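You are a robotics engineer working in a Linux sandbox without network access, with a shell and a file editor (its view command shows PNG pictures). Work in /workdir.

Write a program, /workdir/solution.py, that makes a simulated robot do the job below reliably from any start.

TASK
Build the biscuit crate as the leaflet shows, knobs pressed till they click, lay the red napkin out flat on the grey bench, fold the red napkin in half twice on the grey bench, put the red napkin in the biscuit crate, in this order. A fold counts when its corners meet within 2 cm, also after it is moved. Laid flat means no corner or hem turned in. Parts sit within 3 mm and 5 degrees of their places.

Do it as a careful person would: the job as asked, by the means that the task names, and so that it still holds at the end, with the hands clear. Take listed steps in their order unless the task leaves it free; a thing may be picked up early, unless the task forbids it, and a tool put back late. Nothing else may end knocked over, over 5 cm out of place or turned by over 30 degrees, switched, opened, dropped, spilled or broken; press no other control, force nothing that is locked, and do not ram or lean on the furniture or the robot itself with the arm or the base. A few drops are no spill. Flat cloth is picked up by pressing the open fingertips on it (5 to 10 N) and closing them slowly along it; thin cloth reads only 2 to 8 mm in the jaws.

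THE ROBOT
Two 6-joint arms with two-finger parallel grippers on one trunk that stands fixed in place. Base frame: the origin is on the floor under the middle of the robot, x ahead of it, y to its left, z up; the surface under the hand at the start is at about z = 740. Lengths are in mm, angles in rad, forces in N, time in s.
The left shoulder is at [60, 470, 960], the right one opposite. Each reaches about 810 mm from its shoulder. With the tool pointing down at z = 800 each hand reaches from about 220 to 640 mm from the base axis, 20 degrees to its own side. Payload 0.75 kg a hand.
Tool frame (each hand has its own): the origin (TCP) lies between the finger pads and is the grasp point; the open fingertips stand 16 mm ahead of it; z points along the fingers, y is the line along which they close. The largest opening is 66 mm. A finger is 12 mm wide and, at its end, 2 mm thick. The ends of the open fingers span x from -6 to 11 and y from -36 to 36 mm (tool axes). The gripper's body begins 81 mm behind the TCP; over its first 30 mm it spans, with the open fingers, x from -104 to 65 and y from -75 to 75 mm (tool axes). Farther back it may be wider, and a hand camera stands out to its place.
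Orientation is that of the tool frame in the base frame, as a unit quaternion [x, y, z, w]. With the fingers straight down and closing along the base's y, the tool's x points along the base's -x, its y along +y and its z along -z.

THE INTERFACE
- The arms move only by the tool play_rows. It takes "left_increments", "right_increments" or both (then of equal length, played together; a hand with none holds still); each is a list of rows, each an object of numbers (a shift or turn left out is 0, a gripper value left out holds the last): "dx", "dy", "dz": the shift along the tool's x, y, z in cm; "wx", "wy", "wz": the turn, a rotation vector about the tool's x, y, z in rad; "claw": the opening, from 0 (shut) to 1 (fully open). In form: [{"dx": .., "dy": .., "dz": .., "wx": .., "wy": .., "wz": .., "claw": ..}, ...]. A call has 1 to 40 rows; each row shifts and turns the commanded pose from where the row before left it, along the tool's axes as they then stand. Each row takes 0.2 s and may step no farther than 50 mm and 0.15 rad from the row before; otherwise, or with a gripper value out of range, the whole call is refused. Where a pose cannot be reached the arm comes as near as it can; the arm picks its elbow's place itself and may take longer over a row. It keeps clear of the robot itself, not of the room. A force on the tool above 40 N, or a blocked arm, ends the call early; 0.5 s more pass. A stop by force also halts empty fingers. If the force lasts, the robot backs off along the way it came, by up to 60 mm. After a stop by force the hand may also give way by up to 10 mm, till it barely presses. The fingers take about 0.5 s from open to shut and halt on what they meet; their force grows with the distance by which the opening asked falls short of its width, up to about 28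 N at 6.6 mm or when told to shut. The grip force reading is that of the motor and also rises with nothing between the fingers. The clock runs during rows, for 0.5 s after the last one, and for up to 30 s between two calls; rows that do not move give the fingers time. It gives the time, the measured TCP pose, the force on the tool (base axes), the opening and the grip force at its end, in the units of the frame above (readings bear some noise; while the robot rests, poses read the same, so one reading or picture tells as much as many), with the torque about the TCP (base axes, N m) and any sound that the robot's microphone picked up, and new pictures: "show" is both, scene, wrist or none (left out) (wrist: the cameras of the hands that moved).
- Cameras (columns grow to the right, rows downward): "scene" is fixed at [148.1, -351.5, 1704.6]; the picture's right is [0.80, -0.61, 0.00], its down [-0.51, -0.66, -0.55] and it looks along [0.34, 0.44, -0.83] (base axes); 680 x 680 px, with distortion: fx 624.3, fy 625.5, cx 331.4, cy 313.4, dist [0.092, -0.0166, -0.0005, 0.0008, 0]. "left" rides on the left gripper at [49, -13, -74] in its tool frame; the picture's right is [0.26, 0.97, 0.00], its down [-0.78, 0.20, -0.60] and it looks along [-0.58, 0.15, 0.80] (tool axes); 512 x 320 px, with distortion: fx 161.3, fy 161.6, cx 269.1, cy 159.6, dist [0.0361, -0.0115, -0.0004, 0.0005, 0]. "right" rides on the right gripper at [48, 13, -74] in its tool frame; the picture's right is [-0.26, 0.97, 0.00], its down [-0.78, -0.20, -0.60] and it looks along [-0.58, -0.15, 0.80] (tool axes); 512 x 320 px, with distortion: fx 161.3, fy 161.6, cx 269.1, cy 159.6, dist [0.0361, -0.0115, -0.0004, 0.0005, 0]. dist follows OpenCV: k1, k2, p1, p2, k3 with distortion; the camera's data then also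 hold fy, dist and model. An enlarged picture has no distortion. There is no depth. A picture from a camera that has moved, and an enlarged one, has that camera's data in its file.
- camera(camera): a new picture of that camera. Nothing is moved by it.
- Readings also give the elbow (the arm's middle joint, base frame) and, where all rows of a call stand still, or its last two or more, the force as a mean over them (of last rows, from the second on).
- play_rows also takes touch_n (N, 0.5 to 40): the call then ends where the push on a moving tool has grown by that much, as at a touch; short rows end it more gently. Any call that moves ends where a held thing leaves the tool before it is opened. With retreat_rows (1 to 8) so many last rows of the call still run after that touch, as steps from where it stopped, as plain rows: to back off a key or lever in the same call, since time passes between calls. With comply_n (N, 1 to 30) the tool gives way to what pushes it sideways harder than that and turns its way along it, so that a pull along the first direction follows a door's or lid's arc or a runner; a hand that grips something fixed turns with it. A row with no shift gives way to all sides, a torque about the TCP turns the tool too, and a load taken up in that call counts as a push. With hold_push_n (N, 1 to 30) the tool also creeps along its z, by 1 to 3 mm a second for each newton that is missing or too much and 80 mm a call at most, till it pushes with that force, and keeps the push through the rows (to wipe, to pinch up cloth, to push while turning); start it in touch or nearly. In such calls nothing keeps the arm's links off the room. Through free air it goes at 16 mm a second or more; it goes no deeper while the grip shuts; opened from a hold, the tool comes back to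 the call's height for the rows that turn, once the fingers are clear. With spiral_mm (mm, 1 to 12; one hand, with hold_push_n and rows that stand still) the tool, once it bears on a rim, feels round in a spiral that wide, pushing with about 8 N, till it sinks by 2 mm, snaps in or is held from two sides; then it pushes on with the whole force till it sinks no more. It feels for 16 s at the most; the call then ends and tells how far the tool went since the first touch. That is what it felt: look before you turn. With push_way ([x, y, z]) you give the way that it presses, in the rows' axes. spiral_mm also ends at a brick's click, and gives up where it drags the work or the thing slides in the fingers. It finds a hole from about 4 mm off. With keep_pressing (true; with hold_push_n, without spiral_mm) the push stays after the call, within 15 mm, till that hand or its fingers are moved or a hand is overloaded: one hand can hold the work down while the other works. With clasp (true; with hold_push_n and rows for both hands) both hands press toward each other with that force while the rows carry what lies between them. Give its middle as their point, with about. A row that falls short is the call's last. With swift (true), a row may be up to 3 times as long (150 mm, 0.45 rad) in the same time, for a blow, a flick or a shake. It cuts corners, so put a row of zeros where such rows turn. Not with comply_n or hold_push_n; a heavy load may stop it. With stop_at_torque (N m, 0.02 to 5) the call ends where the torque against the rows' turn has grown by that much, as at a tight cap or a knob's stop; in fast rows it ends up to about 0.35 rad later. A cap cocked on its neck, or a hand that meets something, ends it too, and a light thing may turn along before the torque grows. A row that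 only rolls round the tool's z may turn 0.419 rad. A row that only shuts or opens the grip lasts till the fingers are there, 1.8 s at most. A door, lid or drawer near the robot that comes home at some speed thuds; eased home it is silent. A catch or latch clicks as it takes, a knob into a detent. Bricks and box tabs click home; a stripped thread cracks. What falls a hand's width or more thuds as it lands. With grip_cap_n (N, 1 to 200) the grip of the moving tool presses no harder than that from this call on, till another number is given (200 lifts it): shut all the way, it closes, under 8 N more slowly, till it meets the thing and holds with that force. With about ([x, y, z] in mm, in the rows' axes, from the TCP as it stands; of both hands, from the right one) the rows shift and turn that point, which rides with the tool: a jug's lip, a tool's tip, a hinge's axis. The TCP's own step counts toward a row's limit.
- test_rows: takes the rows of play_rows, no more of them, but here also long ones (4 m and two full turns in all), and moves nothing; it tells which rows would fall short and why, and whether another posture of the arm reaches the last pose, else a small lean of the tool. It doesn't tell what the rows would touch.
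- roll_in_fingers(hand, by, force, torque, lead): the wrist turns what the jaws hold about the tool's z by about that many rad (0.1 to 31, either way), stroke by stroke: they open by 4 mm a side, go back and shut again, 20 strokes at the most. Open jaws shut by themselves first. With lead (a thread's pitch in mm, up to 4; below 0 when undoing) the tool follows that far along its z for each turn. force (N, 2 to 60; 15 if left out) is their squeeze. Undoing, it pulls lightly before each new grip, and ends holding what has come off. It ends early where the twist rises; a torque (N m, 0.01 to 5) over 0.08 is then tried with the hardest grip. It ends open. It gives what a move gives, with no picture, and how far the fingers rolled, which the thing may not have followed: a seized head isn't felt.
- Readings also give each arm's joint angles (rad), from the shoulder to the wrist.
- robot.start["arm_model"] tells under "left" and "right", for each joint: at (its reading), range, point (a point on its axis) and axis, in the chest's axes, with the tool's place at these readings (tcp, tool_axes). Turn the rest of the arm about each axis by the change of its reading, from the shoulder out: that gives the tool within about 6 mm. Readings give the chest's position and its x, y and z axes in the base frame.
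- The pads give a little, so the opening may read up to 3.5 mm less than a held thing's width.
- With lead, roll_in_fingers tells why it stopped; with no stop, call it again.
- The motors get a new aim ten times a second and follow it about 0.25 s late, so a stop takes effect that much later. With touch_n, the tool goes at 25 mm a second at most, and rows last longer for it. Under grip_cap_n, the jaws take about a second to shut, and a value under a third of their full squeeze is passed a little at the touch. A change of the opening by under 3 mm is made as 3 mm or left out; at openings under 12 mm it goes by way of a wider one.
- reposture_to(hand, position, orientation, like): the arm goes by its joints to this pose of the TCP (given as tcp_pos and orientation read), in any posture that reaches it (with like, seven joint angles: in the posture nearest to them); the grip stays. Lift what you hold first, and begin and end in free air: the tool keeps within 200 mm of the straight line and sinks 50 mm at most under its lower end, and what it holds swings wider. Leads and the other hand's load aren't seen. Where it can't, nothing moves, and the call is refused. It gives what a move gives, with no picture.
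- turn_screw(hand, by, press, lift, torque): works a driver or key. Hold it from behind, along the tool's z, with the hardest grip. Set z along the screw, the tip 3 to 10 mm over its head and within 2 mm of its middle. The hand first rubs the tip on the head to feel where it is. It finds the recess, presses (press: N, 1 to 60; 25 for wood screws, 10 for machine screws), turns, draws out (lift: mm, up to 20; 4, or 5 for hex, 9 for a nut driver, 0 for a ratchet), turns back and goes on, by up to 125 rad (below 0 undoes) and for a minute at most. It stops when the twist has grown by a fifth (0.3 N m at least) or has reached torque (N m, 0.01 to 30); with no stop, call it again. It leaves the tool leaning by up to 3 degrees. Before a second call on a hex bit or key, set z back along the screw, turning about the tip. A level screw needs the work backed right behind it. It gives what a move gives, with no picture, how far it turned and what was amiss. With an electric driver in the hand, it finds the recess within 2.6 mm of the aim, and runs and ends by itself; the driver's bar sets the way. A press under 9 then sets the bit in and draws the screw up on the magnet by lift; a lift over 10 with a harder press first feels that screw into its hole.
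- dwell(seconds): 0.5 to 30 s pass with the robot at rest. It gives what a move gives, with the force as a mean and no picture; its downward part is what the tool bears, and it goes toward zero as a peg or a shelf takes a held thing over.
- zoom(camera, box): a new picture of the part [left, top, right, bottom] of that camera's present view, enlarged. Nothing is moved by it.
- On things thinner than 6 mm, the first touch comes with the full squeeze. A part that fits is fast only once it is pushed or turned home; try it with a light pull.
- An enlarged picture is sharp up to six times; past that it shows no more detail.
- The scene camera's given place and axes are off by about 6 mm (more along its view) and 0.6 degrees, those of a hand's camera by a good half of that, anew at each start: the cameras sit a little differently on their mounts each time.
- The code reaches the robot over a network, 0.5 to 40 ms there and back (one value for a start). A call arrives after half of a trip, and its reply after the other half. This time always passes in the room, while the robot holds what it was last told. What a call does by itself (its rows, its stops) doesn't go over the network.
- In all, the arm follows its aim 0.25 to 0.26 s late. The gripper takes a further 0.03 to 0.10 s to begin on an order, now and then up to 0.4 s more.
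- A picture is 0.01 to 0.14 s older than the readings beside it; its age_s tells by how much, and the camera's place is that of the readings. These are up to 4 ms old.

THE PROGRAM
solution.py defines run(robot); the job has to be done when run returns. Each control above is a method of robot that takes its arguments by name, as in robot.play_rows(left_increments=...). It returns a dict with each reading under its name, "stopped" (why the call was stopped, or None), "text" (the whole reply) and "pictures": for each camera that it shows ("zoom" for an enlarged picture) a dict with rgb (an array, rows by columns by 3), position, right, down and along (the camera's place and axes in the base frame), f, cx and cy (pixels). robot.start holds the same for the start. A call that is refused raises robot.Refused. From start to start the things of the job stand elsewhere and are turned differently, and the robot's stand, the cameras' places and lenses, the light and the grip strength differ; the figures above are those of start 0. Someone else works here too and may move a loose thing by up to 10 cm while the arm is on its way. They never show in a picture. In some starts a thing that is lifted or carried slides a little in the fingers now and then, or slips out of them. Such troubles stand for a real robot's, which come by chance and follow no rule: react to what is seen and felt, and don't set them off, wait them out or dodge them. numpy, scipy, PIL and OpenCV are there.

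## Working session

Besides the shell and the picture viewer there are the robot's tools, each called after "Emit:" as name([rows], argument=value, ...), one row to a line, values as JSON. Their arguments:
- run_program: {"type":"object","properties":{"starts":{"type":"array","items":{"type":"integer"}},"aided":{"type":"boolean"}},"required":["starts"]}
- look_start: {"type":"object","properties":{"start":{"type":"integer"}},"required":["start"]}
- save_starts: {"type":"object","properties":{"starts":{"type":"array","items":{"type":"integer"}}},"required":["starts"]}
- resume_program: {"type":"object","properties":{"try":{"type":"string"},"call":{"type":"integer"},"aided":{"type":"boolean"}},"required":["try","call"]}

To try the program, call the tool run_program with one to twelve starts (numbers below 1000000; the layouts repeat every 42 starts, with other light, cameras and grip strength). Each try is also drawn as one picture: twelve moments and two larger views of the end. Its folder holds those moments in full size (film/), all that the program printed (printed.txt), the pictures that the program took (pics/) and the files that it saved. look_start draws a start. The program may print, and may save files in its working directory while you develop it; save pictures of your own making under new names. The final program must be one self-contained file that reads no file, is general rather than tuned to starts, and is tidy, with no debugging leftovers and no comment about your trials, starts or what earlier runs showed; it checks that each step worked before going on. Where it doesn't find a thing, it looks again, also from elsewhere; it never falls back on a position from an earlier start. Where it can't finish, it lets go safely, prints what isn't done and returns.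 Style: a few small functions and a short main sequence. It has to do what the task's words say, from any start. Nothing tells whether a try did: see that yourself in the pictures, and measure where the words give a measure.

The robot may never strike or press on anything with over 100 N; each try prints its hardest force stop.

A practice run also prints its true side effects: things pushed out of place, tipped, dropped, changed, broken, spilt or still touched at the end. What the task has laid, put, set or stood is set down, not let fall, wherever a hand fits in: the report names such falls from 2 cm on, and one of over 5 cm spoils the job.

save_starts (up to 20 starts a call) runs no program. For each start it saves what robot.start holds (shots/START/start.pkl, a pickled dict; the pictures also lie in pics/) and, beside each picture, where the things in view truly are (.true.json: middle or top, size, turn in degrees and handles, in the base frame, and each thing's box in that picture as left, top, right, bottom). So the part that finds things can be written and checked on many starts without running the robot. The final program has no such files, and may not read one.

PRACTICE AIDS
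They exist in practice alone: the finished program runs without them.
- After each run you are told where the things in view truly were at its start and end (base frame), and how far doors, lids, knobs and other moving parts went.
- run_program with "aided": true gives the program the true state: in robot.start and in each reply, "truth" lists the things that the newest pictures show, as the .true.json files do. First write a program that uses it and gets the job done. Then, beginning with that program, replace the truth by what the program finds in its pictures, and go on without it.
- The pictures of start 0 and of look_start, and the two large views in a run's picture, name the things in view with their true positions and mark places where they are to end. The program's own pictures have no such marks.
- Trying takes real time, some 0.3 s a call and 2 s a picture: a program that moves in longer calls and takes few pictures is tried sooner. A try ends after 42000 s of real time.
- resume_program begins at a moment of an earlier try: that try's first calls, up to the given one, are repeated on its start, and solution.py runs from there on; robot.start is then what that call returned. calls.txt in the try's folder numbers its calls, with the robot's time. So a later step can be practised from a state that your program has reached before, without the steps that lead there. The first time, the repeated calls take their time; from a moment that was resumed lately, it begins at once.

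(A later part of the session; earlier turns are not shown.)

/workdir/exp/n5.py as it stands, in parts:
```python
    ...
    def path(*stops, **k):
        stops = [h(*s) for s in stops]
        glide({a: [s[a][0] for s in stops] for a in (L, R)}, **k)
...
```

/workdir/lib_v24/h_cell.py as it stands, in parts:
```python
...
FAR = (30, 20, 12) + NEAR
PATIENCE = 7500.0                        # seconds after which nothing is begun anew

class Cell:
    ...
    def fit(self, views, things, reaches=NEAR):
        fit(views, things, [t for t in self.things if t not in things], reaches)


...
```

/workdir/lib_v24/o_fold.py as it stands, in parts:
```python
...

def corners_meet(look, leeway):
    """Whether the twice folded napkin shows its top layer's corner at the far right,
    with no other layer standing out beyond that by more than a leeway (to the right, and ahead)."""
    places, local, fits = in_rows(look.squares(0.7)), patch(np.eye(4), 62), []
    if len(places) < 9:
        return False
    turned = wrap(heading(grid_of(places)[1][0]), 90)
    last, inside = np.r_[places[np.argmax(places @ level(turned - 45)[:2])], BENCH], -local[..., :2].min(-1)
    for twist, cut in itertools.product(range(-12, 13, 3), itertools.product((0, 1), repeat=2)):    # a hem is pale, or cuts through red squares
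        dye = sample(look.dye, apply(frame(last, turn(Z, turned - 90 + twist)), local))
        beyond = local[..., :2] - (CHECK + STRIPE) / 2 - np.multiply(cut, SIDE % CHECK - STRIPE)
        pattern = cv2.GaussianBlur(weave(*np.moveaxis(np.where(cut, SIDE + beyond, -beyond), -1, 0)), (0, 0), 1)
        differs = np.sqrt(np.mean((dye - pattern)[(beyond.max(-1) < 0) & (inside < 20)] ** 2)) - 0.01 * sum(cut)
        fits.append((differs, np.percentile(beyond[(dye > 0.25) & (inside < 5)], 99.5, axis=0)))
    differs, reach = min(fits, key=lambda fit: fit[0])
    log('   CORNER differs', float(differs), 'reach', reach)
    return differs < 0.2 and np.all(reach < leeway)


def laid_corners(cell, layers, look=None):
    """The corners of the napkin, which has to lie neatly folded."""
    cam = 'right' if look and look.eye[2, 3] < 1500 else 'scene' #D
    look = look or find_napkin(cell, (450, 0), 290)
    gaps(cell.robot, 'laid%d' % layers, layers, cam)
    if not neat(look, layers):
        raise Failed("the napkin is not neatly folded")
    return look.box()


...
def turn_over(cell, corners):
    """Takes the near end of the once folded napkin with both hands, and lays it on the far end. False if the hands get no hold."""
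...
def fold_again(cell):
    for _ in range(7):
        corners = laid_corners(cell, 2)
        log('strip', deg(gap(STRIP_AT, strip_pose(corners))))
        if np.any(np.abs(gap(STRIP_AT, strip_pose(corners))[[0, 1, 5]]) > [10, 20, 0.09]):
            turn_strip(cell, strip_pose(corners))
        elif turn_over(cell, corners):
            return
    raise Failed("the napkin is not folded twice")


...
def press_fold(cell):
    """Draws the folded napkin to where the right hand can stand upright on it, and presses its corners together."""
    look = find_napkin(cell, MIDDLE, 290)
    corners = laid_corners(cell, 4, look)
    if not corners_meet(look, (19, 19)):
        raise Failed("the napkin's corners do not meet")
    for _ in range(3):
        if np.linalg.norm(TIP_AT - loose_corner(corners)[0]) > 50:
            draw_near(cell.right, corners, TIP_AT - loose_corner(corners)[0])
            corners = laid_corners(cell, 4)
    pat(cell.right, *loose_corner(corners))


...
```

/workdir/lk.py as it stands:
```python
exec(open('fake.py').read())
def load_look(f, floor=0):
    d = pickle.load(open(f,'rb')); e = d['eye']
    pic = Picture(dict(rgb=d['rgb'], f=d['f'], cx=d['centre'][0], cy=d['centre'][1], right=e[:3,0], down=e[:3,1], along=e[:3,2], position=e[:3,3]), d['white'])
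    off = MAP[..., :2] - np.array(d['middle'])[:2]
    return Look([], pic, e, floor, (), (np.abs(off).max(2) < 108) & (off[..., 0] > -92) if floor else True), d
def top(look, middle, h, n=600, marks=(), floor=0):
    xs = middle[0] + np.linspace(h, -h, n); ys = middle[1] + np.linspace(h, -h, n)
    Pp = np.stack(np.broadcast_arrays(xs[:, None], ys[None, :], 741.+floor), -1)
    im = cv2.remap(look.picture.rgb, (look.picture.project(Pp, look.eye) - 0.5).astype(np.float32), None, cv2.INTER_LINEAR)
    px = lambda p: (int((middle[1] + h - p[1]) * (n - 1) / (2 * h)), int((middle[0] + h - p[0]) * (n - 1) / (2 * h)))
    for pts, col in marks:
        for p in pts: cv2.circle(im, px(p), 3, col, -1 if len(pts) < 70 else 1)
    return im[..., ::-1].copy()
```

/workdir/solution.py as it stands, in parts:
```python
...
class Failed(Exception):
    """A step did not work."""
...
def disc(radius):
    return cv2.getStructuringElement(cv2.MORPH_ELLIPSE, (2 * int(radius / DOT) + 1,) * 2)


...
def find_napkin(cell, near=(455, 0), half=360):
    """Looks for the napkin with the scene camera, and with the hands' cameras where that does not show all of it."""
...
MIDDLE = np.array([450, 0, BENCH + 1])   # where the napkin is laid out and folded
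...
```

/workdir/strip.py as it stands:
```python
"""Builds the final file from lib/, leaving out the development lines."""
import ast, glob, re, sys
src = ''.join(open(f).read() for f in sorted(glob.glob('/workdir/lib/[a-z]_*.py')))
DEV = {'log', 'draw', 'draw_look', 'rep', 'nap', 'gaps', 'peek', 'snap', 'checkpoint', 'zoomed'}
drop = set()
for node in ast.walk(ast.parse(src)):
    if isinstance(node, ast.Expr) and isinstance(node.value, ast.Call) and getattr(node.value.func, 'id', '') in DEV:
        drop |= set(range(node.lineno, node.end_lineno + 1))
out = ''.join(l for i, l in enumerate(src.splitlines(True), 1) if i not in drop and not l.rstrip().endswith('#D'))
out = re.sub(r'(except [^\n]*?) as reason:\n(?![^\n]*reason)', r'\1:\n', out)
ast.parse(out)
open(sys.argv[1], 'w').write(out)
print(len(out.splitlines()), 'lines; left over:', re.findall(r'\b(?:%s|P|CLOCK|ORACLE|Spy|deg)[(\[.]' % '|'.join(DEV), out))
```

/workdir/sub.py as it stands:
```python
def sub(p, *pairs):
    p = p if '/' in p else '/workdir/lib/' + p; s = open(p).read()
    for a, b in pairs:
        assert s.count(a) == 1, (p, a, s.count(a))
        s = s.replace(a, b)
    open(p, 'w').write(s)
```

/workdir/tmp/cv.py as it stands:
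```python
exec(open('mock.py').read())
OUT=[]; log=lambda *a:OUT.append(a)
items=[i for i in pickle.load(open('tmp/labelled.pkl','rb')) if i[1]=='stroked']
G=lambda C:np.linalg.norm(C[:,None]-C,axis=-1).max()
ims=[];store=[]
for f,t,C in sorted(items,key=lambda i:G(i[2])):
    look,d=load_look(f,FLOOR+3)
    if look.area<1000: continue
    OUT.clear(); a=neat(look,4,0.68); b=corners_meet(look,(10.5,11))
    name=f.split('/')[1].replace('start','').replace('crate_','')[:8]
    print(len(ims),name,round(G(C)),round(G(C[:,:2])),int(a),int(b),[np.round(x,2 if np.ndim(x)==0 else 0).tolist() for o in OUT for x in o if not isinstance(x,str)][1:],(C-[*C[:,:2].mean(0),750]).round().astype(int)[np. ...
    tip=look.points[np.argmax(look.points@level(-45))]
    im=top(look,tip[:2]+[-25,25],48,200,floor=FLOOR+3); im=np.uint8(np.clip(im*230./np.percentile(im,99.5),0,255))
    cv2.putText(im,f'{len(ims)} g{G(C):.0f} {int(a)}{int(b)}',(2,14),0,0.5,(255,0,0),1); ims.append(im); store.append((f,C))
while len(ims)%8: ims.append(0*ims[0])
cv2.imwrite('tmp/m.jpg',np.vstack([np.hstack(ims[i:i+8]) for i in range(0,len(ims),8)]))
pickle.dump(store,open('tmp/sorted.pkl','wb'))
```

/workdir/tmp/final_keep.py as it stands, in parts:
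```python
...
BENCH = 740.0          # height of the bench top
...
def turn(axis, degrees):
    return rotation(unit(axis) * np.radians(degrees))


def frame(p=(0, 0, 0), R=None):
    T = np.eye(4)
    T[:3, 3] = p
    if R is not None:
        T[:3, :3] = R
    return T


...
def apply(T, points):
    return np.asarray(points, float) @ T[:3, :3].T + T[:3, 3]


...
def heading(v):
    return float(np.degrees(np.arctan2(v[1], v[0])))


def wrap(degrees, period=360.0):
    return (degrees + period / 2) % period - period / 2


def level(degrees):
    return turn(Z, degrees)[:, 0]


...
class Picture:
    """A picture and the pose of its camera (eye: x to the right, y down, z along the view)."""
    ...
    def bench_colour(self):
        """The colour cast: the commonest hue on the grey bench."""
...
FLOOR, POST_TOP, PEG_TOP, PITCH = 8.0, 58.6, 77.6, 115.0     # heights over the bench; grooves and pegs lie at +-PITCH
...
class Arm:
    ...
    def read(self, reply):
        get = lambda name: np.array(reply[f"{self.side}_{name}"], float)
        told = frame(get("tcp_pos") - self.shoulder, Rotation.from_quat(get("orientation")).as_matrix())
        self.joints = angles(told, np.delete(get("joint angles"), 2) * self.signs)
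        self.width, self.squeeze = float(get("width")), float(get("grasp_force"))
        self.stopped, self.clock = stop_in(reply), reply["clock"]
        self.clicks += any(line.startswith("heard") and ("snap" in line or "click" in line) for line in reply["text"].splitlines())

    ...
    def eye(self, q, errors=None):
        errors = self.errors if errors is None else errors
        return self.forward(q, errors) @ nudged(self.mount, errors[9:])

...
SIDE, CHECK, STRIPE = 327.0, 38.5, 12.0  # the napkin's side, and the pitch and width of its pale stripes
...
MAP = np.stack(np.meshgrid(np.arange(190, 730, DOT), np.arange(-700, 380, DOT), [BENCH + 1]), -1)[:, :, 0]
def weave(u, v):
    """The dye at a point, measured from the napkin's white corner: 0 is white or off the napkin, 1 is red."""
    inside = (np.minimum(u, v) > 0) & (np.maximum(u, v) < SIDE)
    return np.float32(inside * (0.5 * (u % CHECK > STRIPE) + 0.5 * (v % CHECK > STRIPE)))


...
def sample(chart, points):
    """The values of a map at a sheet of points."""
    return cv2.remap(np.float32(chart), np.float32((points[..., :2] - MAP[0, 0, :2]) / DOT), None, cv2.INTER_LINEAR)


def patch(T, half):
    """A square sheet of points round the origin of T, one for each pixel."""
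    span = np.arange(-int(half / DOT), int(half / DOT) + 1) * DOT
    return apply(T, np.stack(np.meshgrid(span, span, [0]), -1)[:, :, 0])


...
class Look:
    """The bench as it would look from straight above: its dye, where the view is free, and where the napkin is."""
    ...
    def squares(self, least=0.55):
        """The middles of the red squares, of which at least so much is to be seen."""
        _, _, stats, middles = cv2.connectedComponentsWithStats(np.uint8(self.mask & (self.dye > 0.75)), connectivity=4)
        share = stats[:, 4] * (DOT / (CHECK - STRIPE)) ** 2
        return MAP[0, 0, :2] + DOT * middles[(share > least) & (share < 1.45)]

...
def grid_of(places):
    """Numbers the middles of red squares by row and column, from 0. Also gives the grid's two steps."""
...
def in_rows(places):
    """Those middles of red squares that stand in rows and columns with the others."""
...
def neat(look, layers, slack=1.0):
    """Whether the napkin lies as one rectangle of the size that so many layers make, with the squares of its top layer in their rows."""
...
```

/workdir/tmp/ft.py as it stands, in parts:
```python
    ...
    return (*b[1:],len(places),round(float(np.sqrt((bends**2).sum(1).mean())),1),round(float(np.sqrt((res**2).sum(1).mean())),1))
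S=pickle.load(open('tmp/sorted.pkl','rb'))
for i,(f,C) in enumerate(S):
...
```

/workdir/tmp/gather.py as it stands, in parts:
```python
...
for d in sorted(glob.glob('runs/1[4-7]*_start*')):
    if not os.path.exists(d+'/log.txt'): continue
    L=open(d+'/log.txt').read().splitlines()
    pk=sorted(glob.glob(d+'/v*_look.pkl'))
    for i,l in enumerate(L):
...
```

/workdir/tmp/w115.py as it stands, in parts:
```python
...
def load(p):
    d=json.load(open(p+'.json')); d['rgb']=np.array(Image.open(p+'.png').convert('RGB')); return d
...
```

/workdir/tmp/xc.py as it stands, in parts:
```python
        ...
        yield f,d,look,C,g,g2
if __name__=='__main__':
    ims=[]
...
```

View /workdir/tmp/m.jpg

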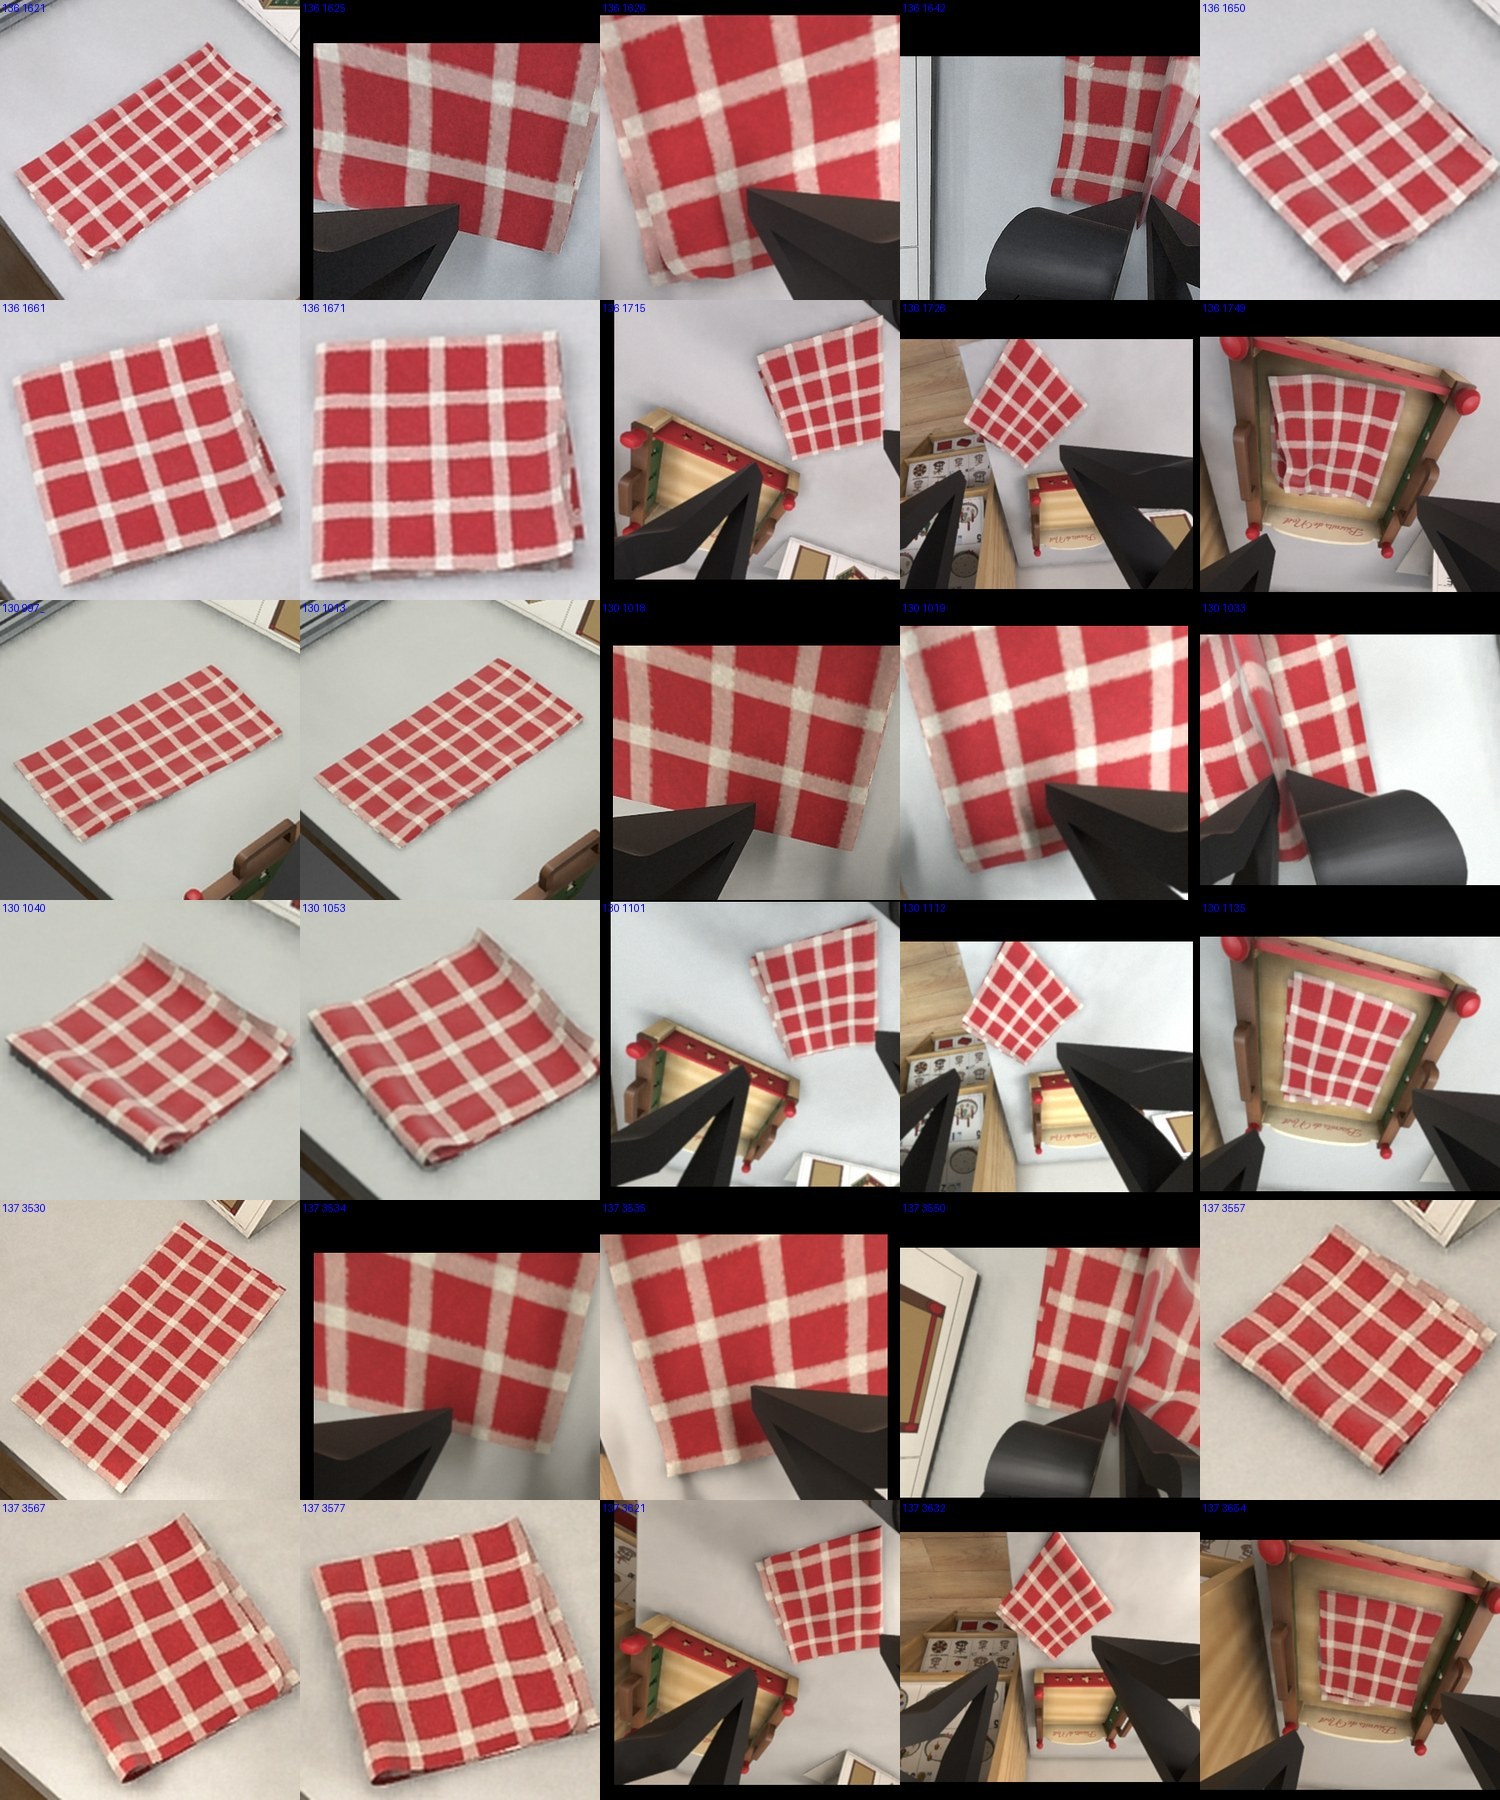

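```bash
cd /workdir && cat > tmp/f1.py <<'EOF'
exec(open('mock.py').read())
import glob,re,os,json
from PIL import Image
log=lambda *a:None
def corner(look, toward=-45):
    places, local, fits = in_rows(look.squares(0.7)), patch(np.eye(4), 62), []
    if len(places) < 9: return [1,99,99]
    toward += wrap(heading(grid_of(places)[1][0]), 90)
    last, inside = np.r_[places[np.argmax(places @ level(toward)[:2])], BENCH], -local[..., :2].min(-1)
    for twist, cut in itertools.product(range(-12, 13, 3), itertools.product((0, 1), repeat=2)):
        dye = sample(look.dye, apply(frame(last, turn(Z, toward - 45 + twist)), local))
        beyond = local[..., :2] - (CHECK + STRIPE) / 2 - np.multiply(cut, SIDE % CHECK - STRIPE)
        pattern = cv2.GaussianBlur(weave(*np.moveaxis(np.where(cut, SIDE + beyond, -beyond), -1, 0)), (0, 0), 1)
        differs = np.sqrt(np.mean((dye - pattern)[(beyond.max(-1) < 0) & (inside < 20)] ** 2)) - 0.01 * sum(cut)
        cloth, red = (np.percentile(beyond[(dye > least) & (inside < 5)], 99.5, axis=0) for least in (0.25,0.75))
        fits.append((differs, *(cloth - np.minimum(red,0)*cut)))
    b=min(fits); return [round(float(b[0]),2),round(b[1]),round(b[2])]
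D=lambda C:np.linalg.norm(C[:,None]-C,axis=-1)[np.triu_indices(4,1)]
if __name__=='__main__':
  rows=[]
  for d in sorted(glob.glob('runs/16[568]_start*')+glob.glob('runs/158_start*')):
    L=open(d+'/log.txt').read().splitlines(); pk=sorted(glob.glob(d+'/v*_look.pkl')); cur=None; last2=None
    near=lambda n:[p for p in pk if n-12<=int(os.path.basename(p)[1:5])<=n][-1]
    for l in L:
        m=re.match(r'\d+ #(\d+)\s+NAP (\w+) (\[\[.*\]\])',l)
        if not m: continue
        n,t,C=int(m[1]),m[2],np.array(eval(m[3]),float)
        if t=='laid2': last2=(near(n),C)
        if t=='scooped': cur=dict(d=d,l2=last2,l4=[]); rows.append(cur)
        if t=='laid4' and cur: cur['l4'].append((near(n),C))
        if t=='stroked' and cur: cur['end']=(near(n),C)
  for r in rows:
    look,_=load_look(r['l2'][0]); r['c']=corner(look),corner(look,-135); r['g1']=np.sort(D(r['l2'][1]))[:2].round().astype(int).tolist()
    r['c4']=[(corner(load_look(f)[0]),round(D(C).max())) for f,C in r['l4'][:1]]
  pickle.dump(rows,open('tmp/rows.pkl','wb'))
  for r in sorted(rows,key=lambda r:r['g1'][1]):
    print(r['d'][5:].replace('start',''),r['g1'],*r['c'],'|',*(r['c4'][0] if r['c4'] else ''),'| END %d'%D(r['end'][1]).max() if 'end' in r else '')
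EOF
time python3 tmp/f1.py | sed 's/, /,/g'
```

```text
158_83 [1,2] [0.15,3,-1] [0.12,5,0] | [0.15,4,20] 17 | END 19
165_66 [1,2] [0.09,3,3] [0.13,0,5] | [0.13,12,6] 15 | END 11
158_78 [3,3] [0.15,4,0] [0.12,2,2] | [0.15,2,3] 13 | END 23
158_74 [4,4] [0.1,4,5] [0.11,-1,4] | [0.14,12,10] 26 
165_57 [3,4] [0.14,2,-1] [0.14,8,0] | [0.17,7,15] 18 | END 12
166_104 [3,4] [0.15,2,4] [0.13,36,29] | [0.19,10,4] 23 | END 16
158_56 [3,5] [0.14,2,6] [0.15,-1,2] | [0.17,8,10] 22 | END 46
158_68 [5,5] [0.13,5,0] [0.16,3,3] | [0.12,2,26] 32 
158_78 [2,5] [0.14,4,0] [0.15,3,2] | [0.24,-3,11] 27 
168_118 [4,5] [0.13,2,-1] [0.13,7,0] | [0.13,4,5] 21 | END 26
166_85 [5,6] [0.12,4,4] [0.2,0,5] | [0.17,3,6] 27 | END 17
158_47 [7,7] [0.1,5,3] [0.11,3,4] | [0.17,3,2] 25 
165_48 [6,7] [0.13,2,4] [0.14,-1,2] | [0.15,4,12] 24 | END 18
165_60 [3,7] [0.12,4,4] [0.14,3,3] | [0.24,0,8] 22 | END 21
166_91 [6,7] [0.12,4,-1] [0.13,2,4] | [0.17,5,29] 28 
166_96 [3,7] [0.12,3,7] [0.13,-1,0] | [0.13,14,6] 15 | END 22
168_112 [7,7] [0.14,2,7] [0.12,-3,1] | [0.17,3,12] 22 | END 25
165_48 [8,8] [0.13,-1,10] [0.14,-1,-1] | [0.11,13,29] 37 
165_79 [6,8] [0.13,0,-1] [0.13,8,-1] | [0.1,-1,4] 157 
166_96 [4,8] [0.11,3,-3] [0.13,5,2] | [0.14,10,18] 18 | END 15
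168_105 [3,8] [0.17,5,2] [0.12,4,2] | [0.12,-1,13] 25 | END 18
168_122 [4,8] [0.14,2,0] [0.13,5,0] | [0.12,13,14] 16 | END 24
168_124 [5,8] [0.13,-1,-1] [0.15,5,2] | [0.13,5,7] 9 | END 20
165_53 [4,9] [0.14,4,-1] [0.12,4,2] | [0.13,-1,20] 28 
165_72 [6,9] [0.13,3,-3] [0.11,8,-1] | [0.13,4,10] 19 | END 20
166_84 [4,9] [0.12,4,2] [0.1,3,2] | [0.18,2,10] 25 | END 19
166_91 [4,9] [0.11,-1,-1] [0.15,5,2] | [0.19,19,15] 40 | END 33
168_109 [1,9] [0.18,2,4] [0.15,-1,0] | [0.28,2,5] 36 
158_68 [4,10] [0.12,2,7] [0.12,-1,0] | [0.18,10,8] 19 | END 36
165_53 [5,10] [0.13,4,3] [0.13,4,2] | [0.23,6,3] 35 
166_85 [9,11] [0.1,4,5] [0.19,-9,4] | [0.18,4,3] 26 | END 29
168_119 [6,11] [0.11,4,2] [0.13,2,4] | [0.16,8,1] 24 | END 15
168_124 [4,11] [0.14,2,-3] [0.13,4,-2] | [0.17,7,5] 23 | END 12
158_71 [7,12] [0.13,2,-1] [0.12,8,-1] | [0.13,8,13] 14 | END 227
165_57 [1,12] [0.14,0,-1] [0.13,7,2] | [0.13,8,8] 18 | END 15
166_100 [3,12] [0.13,2,8] [0.12,-1,0] | [0.17,4,12] 21 | END 20
166_101 [3,12] [0.17,24,6] [0.15,2,22] | [1,99,99] 9 
168_107 [3,12] [0.14,0,10] [0.14,-1,-1] | [0.35,12,6] 58 
166_100 [10,13] [0.12,2,3] [0.12,2,2] | [0.25,8,16] 40 
166_86 [9,13] [0.13,5,3] [0.13,6,4] | [0.19,6,2] 16 | END 16
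165_50 [12,14] [0.09,13,12] [0.12,3,8] | [0.16,3,0] 13 | END 19
165_60 [10,14] [0.15,-1,10] [0.14,-2,0] | [0.15,29,8] 40 
165_64 [4,15] [0.18,5,14] [0.16,0,3] | [0.14,17,21] 31 
166_84 [2,15] [0.13,13,-1] [0.12,2,2] | [0.14,-1,17] 26 | END 30
168_111 [9,15] [0.15,2,0] [0.14,10,-3] | [0.13,10,7] 17 | END 20
165_79 [12,17] [0.11,5,5] [0.13,4,14] | [0.12,-1,24] 42 
166_86 [12,17] [0.14,8,5] [0.15,3,16] | [0.15,9,29] 31 
166_87 [7,17] [0.15,0,5] [0.14,36,35] | [0.2,4,3] 49 
168_118 [8,17] [0.13,16,0] [0.11,4,4] | [0.17,-1,17] 39 | END 29
165_66 [13,18] [0.13,7,5] [0.11,3,16] | [0.24,-4,28] 64 
168_119 [16,18] [0.12,15,10] [0.14,-1,14] | [0.2,4,14] 44 
165_72 [3,20] [0.1,4,4] [0.19,3,10] | [0.21,5,5] 24 | END 25
166_87 [11,21] [0.18,3,5] [0.12,2,2] | [0.26,9,13] 51 
168_125 [6,21] [0.11,2,-1] [0.16,11,-1] | [0.12,17,7] 21 | END 44
165_64 [12,25] [0.12,0,-3] [0.11,13,-1] | [0.17,20,18] 19 | END 21
168_125 [12,26] [0.13,20,4] [0.15,8,4] | [0.15,15,2] 25 | END 29
168_107 [20,27] [0.13,14,-3] [0.17,26,0] | [0.18,8,14] 31 | END 56
168_105 [20,31] [0.13,14,4] [0.25,6,2] | [0.14,3,-1] 39 | END 22
168_109 [15,32] [0.19,-3,-4] [0.22,9,2] | [0.19,12,14] 31 | END 33
real	0m18.459s
user	0m17.775s
sys	0m0.768s
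```

```bash
cd /workdir && cat > tmp/f2.py <<'EOF'
import sys
__name__='x'
exec(open('tmp/f1.py').read())
def data(f):
    d=json.load(open(f[:-4]+'.json')); d['rgb']=np.array(Image.open(f).convert('RGB')); return d
for s in sys.argv[1:]:
    fs=sorted(glob.glob(f'runs/173_start{s}/pics/*.png'),key=lambda f:int(os.path.basename(f).split('_')[0]))
    white=Picture(data(f'runs/173_start{s}/pics/000_scene.png')).bench_colour()
    sc=[json.load(open(f[:-4]+'.json'))['position'][2]>1500 for f in fs]
    for k,f in enumerate(fs):
        n=int(os.path.basename(f).split('_')[0])
        if n>600 and sc[k:k+6]==[1,0,0,0,0,1] and sc[k-1]:
            L=[]
            for g in (f,fs[k+5]):
                pic=Picture(data(g),white); L.append(Look([],pic,pic.eye,0,(),(MAP[...,1]>-230)&(MAP[...,0]<680)))
            if neat(L[0],2):
                print(s,n,corner(L[0]),corner(L[0],-135),'|',int(neat(L[1],4)),corner(L[1]),'LAST' if len(fs)-k<23 else '')
EOF
export OMP_NUM_THREADS=1 OPENBLAS_NUM_THREADS=1; (python3 tmp/f2.py 126 127 128 130 131 132 > tmp/o1.txt & python3 tmp/f2.py 129 133 134 135 136 137 > tmp/o2.txt; wait); cat tmp/o1.txt tmp/o2.txt | sed 's/, /,/g'
```

```text
127 982 [0.13,0,8] [0.14,-1,2] | 1 [0.13,13,29] 
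127 1245 [0.14,3,-1] [0.15,8,3] | 1 [0.13,14,5] 
127 2564 [0.15,3,-1] [0.19,10,3] | 1 [0.19,5,14] 
127 2979 [0.1,4,2] [0.11,3,4] | 1 [0.19,3,0] 
127 3404 [0.12,5,3] [0.13,4,3] | 1 [0.21,5,22] 
127 3832 [0.14,3,5] [0.15,-1,0] | 1 [0.12,7,29] 
128 1039 [0.19,4,9] [0.15,2,2] | 1 [0.2,4,2] 
128 1577 [0.16,0,-1] [0.13,11,-1] | 1 [0.13,17,8] LAST
130 1013 [0.1,4,7] [0.12,0,4] | 1 [0.19,3,12] LAST
131 966 [0.16,2,-1] [0.13,13,-1] | 1 [0.17,8,18] LAST
132 1460 [0.13,3,4] [0.12,2,3] | 1 [0.18,0,2] LAST
129 1125 [0.09,-3,15] [0.11,36,33] | 1 [0.14,5,9] 
129 1617 [0.09,-1,7] [0.13,36,33] | 1 [0.2,7,11] 
129 2749 [0.09,-1,21] [0.12,36,35] | 1 [0.09,7,36] 
129 3004 [0.11,2,0] [0.1,2,3] | 1 [0.14,6,10] 
129 3439 [0.1,4,-1] [0.11,2,3] | 1 [0.14,3,10] 
134 1025 [0.13,2,-3] [0.15,5,-1] | 1 [0.13,9,7] LAST
135 1039 [0.11,2,-1] [0.14,10,3] | 1 [0.14,14,12] 
135 1498 [0.11,3,5] [0.13,-3,0] | 1 [0.16,8,14] LAST
136 895 [0.14,4,2] [0.12,2,4] | 1 [0.12,2,14] 
136 1388 [0.14,4,0] [0.12,2,4] | 1 [0.19,8,22] 
136 1621 [0.28,-7,9] [0.17,11,4] | 1 [0.14,2,3] LAST
137 845 [0.12,4,0] [0.11,4,2] | 1 [0.19,3,7] 
137 1235 [0.13,0,8] [0.12,-1,18] | 1 [0.12,2,29] 
137 1852 [0.13,4,3] [0.12,3,3] | 1 [0.12,2,16] 
137 2556 [0.14,-3,17] [0.13,-1,0] | 1 [0.16,4,14] 
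137 3530 [0.13,0,5] [0.12,-1,-1] | 1 [0.13,4,12] LAST
```

```bash
cd /workdir && sed -n '/^def build_walls/,/^$/p' lib/j_crate.py; grep -n "180" lib/j_crate.py; for s in 131 130 135 128 136 126; do echo $s $(tail -1 runs/173_start$s/calls.txt) $(stat -c %y runs/173_start$s/calls.txt runs/173_start$s/film.png $(ls runs/173_start$s/pics/*.png | sort -t/ -k4 -n | tail -1) | cut -c12-19); done; python3 show.py 460 runs/173_start129/pics/1125_zoom.png $(ls runs/173_start133/pics/*.png | sort -t/ -k4 -n | tail -3 | head -1); ls runs/173_start133/film | tail -4
```

```text
def build_walls(cell, parts):
    green, cream, red, other_green, rail, other_rail = parts
    for part, x, y in ((cream, 1, 0), (red, -1, 0), (green, 0, 1), (other_green, 0, -1), (rail, 0, 1), (other_rail, 0, -1)):
        log('== part', part.shape.colour, x, y)
        place = frame([x * PITCH, y * PITCH, POST_TOP if part.shape is RAIL else FLOOR], turn(Z, 90 * x))
        haunts = part.T, cell.base.T @ place
        persist(cell, lambda _: fit_part(cell, part, place, -70 if x < 0 else -110), 4, lambda _: find_part(cell, part, haunts))
37:            for flip in (0, 180) for lean in range(-40, 41, 5)]
234:    places = (place, place @ frame(R=turn(Z, 180)))
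131 1038 1619.6 s reposture_to 00:00:00 00:00:00 00:00:00
130 1089 1689.2 s reposture_to 00:00:00 00:00:00 00:00:00
135 1590 2613.2 s reposture_to 00:00:00 00:00:00 00:00:00
128 1643 2811.0 s reposture_to 00:00:00 00:00:00 00:00:00
136 1691 2954.3 s reposture_to 00:00:00 00:00:00 00:00:00
126 1864 3157.4 s reposture_to 00:00:00 00:00:00 00:00:00
(1196, 460)
08_921s.png
09_1144s.png
10_1409s.png
11_1683s.png
```

View /workdir/tmp/m.jpg

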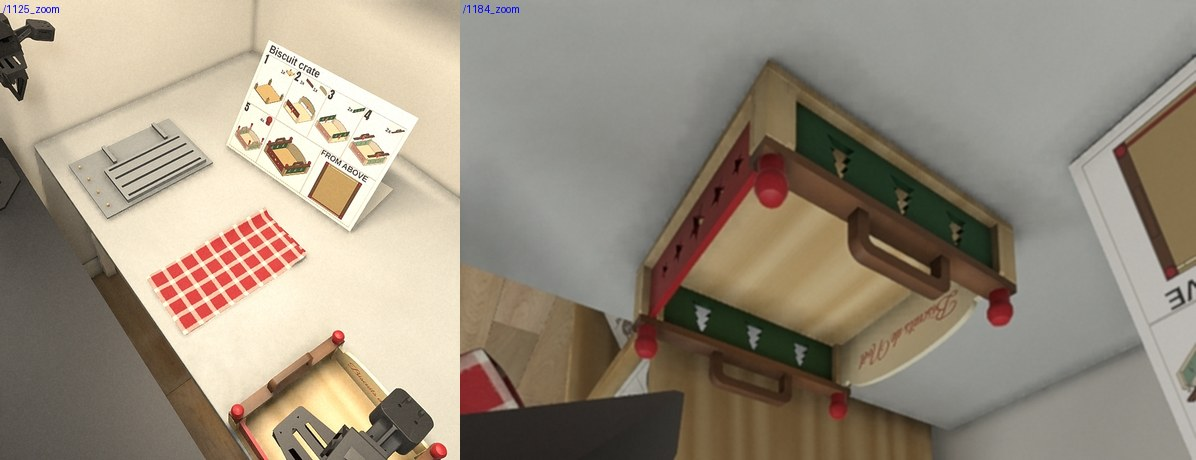

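```bash
cd /workdir && cat > tmp/e.py <<'EOF'
from sub import sub
s=open('lib/o_fold.py').read()
old=s[s.index('def corners_meet'):s.index('def laid_corners')]
new='''def corners_meet(look, leeway, toward=-45):
    """Whether the folded napkin shows its top layer's corner toward a heading,
    with no other layer standing out beyond its two hems by more than a leeway."""
    places, local, fits = in_rows(look.squares(0.7)), patch(np.eye(4), 62), []
    if len(places) < 9:
        return False
    toward += wrap(heading(grid_of(places)[1][0]), 90)
    last, inside = np.r_[places[np.argmax(places @ level(toward)[:2])], BENCH], -local[..., :2].min(-1)
    napkin = look.dye * cv2.dilate(np.uint8(look.mask), disc(10))
    for twist, cut in itertools.product(range(-12, 13, 3), itertools.product((0, 1), repeat=2)):    # a hem is pale, or cuts through red squares
        dye = sample(napkin, apply(frame(last, turn(Z, toward - 45 + twist)), local))
        beyond = local[..., :2] - (CHECK + STRIPE) / 2 - np.multiply(cut, SIDE % CHECK - STRIPE)
        pattern = cv2.GaussianBlur(weave(*np.moveaxis(np.where(cut, SIDE + beyond, -beyond), -1, 0)), (0, 0), 1)
        differs = np.sqrt(np.mean((dye - pattern)[(beyond.max(-1) < 0) & (inside < 20)] ** 2)) - 0.01 * sum(cut)
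        cloth, red = (np.percentile(beyond[(dye > least) & (inside < 5)], 99.5, axis=0) for least in (0.25, 0.75))
        fits.append((differs, cloth - np.minimum(red, 0) * cut))    # pale cloth beyond a red hem is another layer's
    differs, reach = min(fits, key=lambda fit: fit[0])
    log('   CORNER differs', float(differs), 'reach', reach)
    return differs < 0.2 and np.all(reach < leeway)


'''
sub('o_fold.py',(old,new),
("""        corners = laid_corners(cell, 2)
""","""        look = find_napkin(cell, MIDDLE, 290)
        corners = laid_corners(cell, 2, look)
"""),
("""        elif turn_over(cell, corners):
""","""        elif not all(corners_meet(look, 12, toward) for toward in (-45, -135)):
            raise Failed("the corners of the napkin's first fold do not meet")
        elif turn_over(cell, corners):
"""),
("corners_meet(look, (19, 19))","corners_meet(look, 19)"))
sub('h_cell.py',("PATIENCE = 7500.0 ","PATIENCE = 15000.0"))
EOF
PYTHONPATH=. python3 tmp/e.py && python3 strip.py solution.py && grep -n "^PATIENCE" solution.py && sed -i 's/print(s,n,corner.*/log=lambda *a:O.append(np.round(a[3]).tolist()+[round(a[1],2)]) if "CORNER" in a[0] else None; O=[]; r=[int(corners_meet(L[0],12,t)) for t in (-45,-135)]+[int(corners_meet(L[1],19))]; print(s,n,r,O,"LAST" if len(fs)-k<23 else "")/' tmp/f2.py && export OMP_NUM_THREADS=1 OPENBLAS_NUM_THREADS=1; (python3 tmp/f2.py 127 128 130 131 132 > tmp/o1.txt & python3 tmp/f2.py 129 134 135 136 137 > tmp/o2.txt; wait); cat tmp/o1.txt tmp/o2.txt | sed 's/\.0\b//g;s/, /,/g'; python3 tmp/cv.py | sed 's/\.0\b//g; s/, /,/g' | awk '$5==1{print $1,$2,$3,$5,$6,$7}'
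```

```text
2580 lines; left over: ['log(', 'log(']
751:PATIENCE = 15000.0                       # seconds after which nothing is begun anew
127 982 [1,1,0] [[0,8,0.13],[-1,2,0.14],[13,29,0.13]] 
127 1245 [1,1,1] [[3,-1,0.14],[8,3,0.15],[14,5,0.13]] 
127 2564 [1,1,1] [[3,-1,0.15],[10,3,0.19],[5,14,0.19]] 
127 2979 [1,1,1] [[4,2,0.1],[3,4,0.11],[3,0,0.19]] 
127 3404 [1,1,0] [[5,3,0.12],[4,3,0.13],[5,22,0.21]] 
127 3832 [1,1,0] [[3,5,0.14],[-1,0,0.15],[7,29,0.12]] 
128 1039 [1,1,0] [[4,9,0.19],[2,2,0.15],[4,2,0.2]] 
128 1577 [1,1,1] [[0,-1,0.16],[11,-1,0.13],[17,8,0.13]] LAST
130 1013 [1,1,1] [[4,7,0.1],[0,4,0.12],[3,11,0.19]] LAST
131 966 [1,0,1] [[2,-1,0.16],[13,-1,0.13],[8,18,0.17]] LAST
132 1460 [1,1,1] [[3,4,0.13],[2,3,0.12],[0,2,0.18]] LAST
129 1125 [0,1,1] [[-3,15,0.09],[-1,0,0.11],[5,9,0.14]] 
129 1617 [1,1,0] [[-1,7,0.09],[-1,1,0.13],[7,11,0.2]] 
129 2749 [0,1,0] [[-1,21,0.09],[-1,-1,0.12],[7,36,0.09]] 
129 3004 [1,1,1] [[2,0,0.11],[2,3,0.1],[6,10,0.14]] 
129 3439 [1,1,1] [[4,-1,0.1],[2,3,0.11],[3,10,0.14]] 
134 1025 [1,1,1] [[2,-3,0.13],[5,-1,0.15],[9,7,0.13]] LAST
135 1039 [1,1,1] [[2,-1,0.11],[10,3,0.14],[14,12,0.14]] 
135 1498 [1,1,1] [[3,5,0.11],[-3,0,0.13],[8,14,0.16]] LAST
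136 895 [1,1,1] [[4,2,0.14],[2,4,0.12],[2,14,0.12]] 
136 1388 [1,1,0] [[4,0,0.14],[2,4,0.12],[8,22,0.19]] 
136 1621 [0,1,1] [[-7,9,0.28],[11,4,0.17],[2,3,0.14]] LAST
137 845 [1,1,1] [[4,0,0.12],[4,2,0.11],[3,7,0.19]] 
137 1235 [1,0,0] [[0,8,0.13],[-1,18,0.12],[2,29,0.12]] 
137 1852 [1,1,1] [[4,3,0.13],[3,3,0.12],[2,16,0.12]] 
137 2556 [0,1,1] [[-3,17,0.14],[-1,0,0.13],[4,14,0.16]] 
137 3530 [1,1,1] [[0,5,0.13],[-1,-1,0.12],[4,11,0.13]] LAST
0 126_1936 7 1 1 [13,13,[-9,4,7,7],0.12,[-3,0]]
1 170_124 9 1 1 [18,16,[2,3,7,8],0.12,[1,5]]
2 165_66 12 1 1 [16,16,[-6,5,6,8],0.15,[2,2]]
3 128_1714 12 1 1 [19,16,[3,4,11,13],0.13,[10,7]]
4 134_1164 12 1 1 [14,13,[-13,6,6,13],0.14,[2,5]]
5 165_57 13 1 1 [21,16,[7,9,9,11],0.1,[5,8]]
6 168_124 13 1 1 [14,13,[-7,-0,6,11],0.11,[2,5]]
8 132_1590 14 1 1 [16,16,[-10,-1,1,8],0.14,[-1,-1]]
11 165_57 16 1 1 [19,16,[3,9,12,12],0.12,[2,7]]
12 166_86 17 1 1 [16,16,[4,6,8,10],0.14,[5,3]]
13 133_1209 17 1 0 [15,15,[6,6,12,12],0.15,[-3,12]]
14 166_104 17 1 1 [17,16,[3,6,9,10],0.13,[10,8]]
15 135_1659 17 1 1 [17,14,[0,5,6,8],0.14,[4,9]]
16 166_85 17 1 0 [9,7,[-4,1,9,13]]
17 168_105 18 1 0 [20,17,[1,4,4,5],0.28,[2,-13]]
18 165_48 19 1 1 [17,16,[5,7,8,9],0.15,[4,5]]
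19 165_50 19 1 0 [9,8,[-6,1,3,6]]
21 131_1099 20 1 1 [20,16,[-0,6,8,10],0.14,[2,10]]
22 166_84 20 1 0 [17,16,[-4,6,6,9],0.3,[1,-12]]
24 168_111 20 1 1 [16,13,[-15,7,7,8],0.12,[4,8]]
25 165_72 20 1 0 [16,14,[1,2,7,8],0.15,[36,4]]
31 148_13 23 1 1 [17,16,[-1,1,3,10],0.12,[4,7]]
32 158_78 24 1 0 [17,14,[2,7,8,9],0.15,[15,13]]
34 137_3669 26 1 1 [15,15,[1,1,8,12],0.14,[2,0]]
35 165_72 26 1 0 [15,15,[-6,-6,4,7],0.23,[-4,3]]
37 168_118 26 1 1 [18,16,[1,5,8,8],0.13,[1,4]]
39 168_118 30 1 1 [15,14,[-4,5,7,13],0.13,[-1,7]]
40 130_1150 30 1 1 [16,16,[4,5,9,9],0.13,[-1,4]]
42 166_84 30 1 0 [15,13,[-3,1,6,8],0.13,[-1,17]]
43 166_91 33 1 0 [18,15,[-9,6,7,10],0.29,[20,-13]]
44 168_109 33 1 1 [15,15,[-12,-6,3,3],0.15,[-1,7]]
45 158_68 37 1 0 [17,15,[-9,2,8,9],0.14,[11,11]]
46 136_1764 42 1 1 [16,16,[2,2,10,14],0.12,[6,0]]
47 168_125 44 1 0 [14,13,[-13,6,10,13],0.21,[2,15]]
49 168_107 56 1 0 [16,14,[-6,-0,6,10],0.23,[-13,36]]
```

```bash
cd /workdir && cat > tmp/dbg.py <<'EOF'
exec(open('mock.py').read())
S=pickle.load(open('tmp/sorted.pkl','rb')); ims=[]
for f in [S[i][0] for i in (34,15,1,44,36,23)]+['tmp/crate_137_2705.pkl']:
    look,d=load_look(f,FLOOR+3); toward=-45
    places, local, fits = in_rows(look.squares(0.7)), patch(np.eye(4), 62), []
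    toward += wrap(heading(grid_of(places)[1][0]), 90)
    last, inside = np.r_[places[np.argmax(places @ level(toward)[:2])], BENCH], -local[..., :2].min(-1)
    napkin = look.dye * cv2.dilate(np.uint8(look.mask), disc(10))
    for twist, cut in itertools.product(range(-12, 13, 3), itertools.product((0, 1), repeat=2)):
        dye = sample(napkin, apply(frame(last, turn(Z, toward - 45 + twist)), local))
        beyond = local[..., :2] - (CHECK + STRIPE) / 2 - np.multiply(cut, SIDE % CHECK - STRIPE)
        pattern = cv2.GaussianBlur(weave(*np.moveaxis(np.where(cut, SIDE + beyond, -beyond), -1, 0)), (0, 0), 1)
        differs = np.sqrt(np.mean((dye - pattern)[(beyond.max(-1) < 0) & (inside < 20)] ** 2)) - 0.01 * sum(cut)
        fits.append((differs,cut,twist,dye,pattern))
    b=min(fits,key=lambda f:f[0]); print(f,last.round(),b[:3]); ims.append(cv2.resize(np.uint8(255*np.vstack(b[3:])),None,fx=2,fy=2))
cv2.imwrite('tmp/m.jpg',np.hstack(ims)); print(MAP[-1,-1])
EOF
python3 tmp/dbg.py
```

```text
tmp/crate_137_3669.pkl [ 697. -414.  740.] (0.13543963, (1, 1), 0)
tmp/crate_135_1659.pkl [ 691. -416.  740.] (0.13787684, (1, 1), 0)
runs/170_start124/v1234_look.pkl [ 692. -427.  740.] (0.11567566, (1, 1), 0)
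runs/168_start109/v1586_look.pkl [ 691. -451.  740.] (0.14851677, (0, 1), -3)
runs/168_start112/v1621_look.pkl [ 684. -439.  740.] (0.17319484, (0, 1), 3)
runs/166_start100/v1349_look.pkl [ 689. -412.  740.] (0.1494359, (0, 1), 3)
tmp/crate_137_2705.pkl [ 696. -405.  740.] (0.14817803, (1, 1), 0)
[728.5 378.5 741. ]
```

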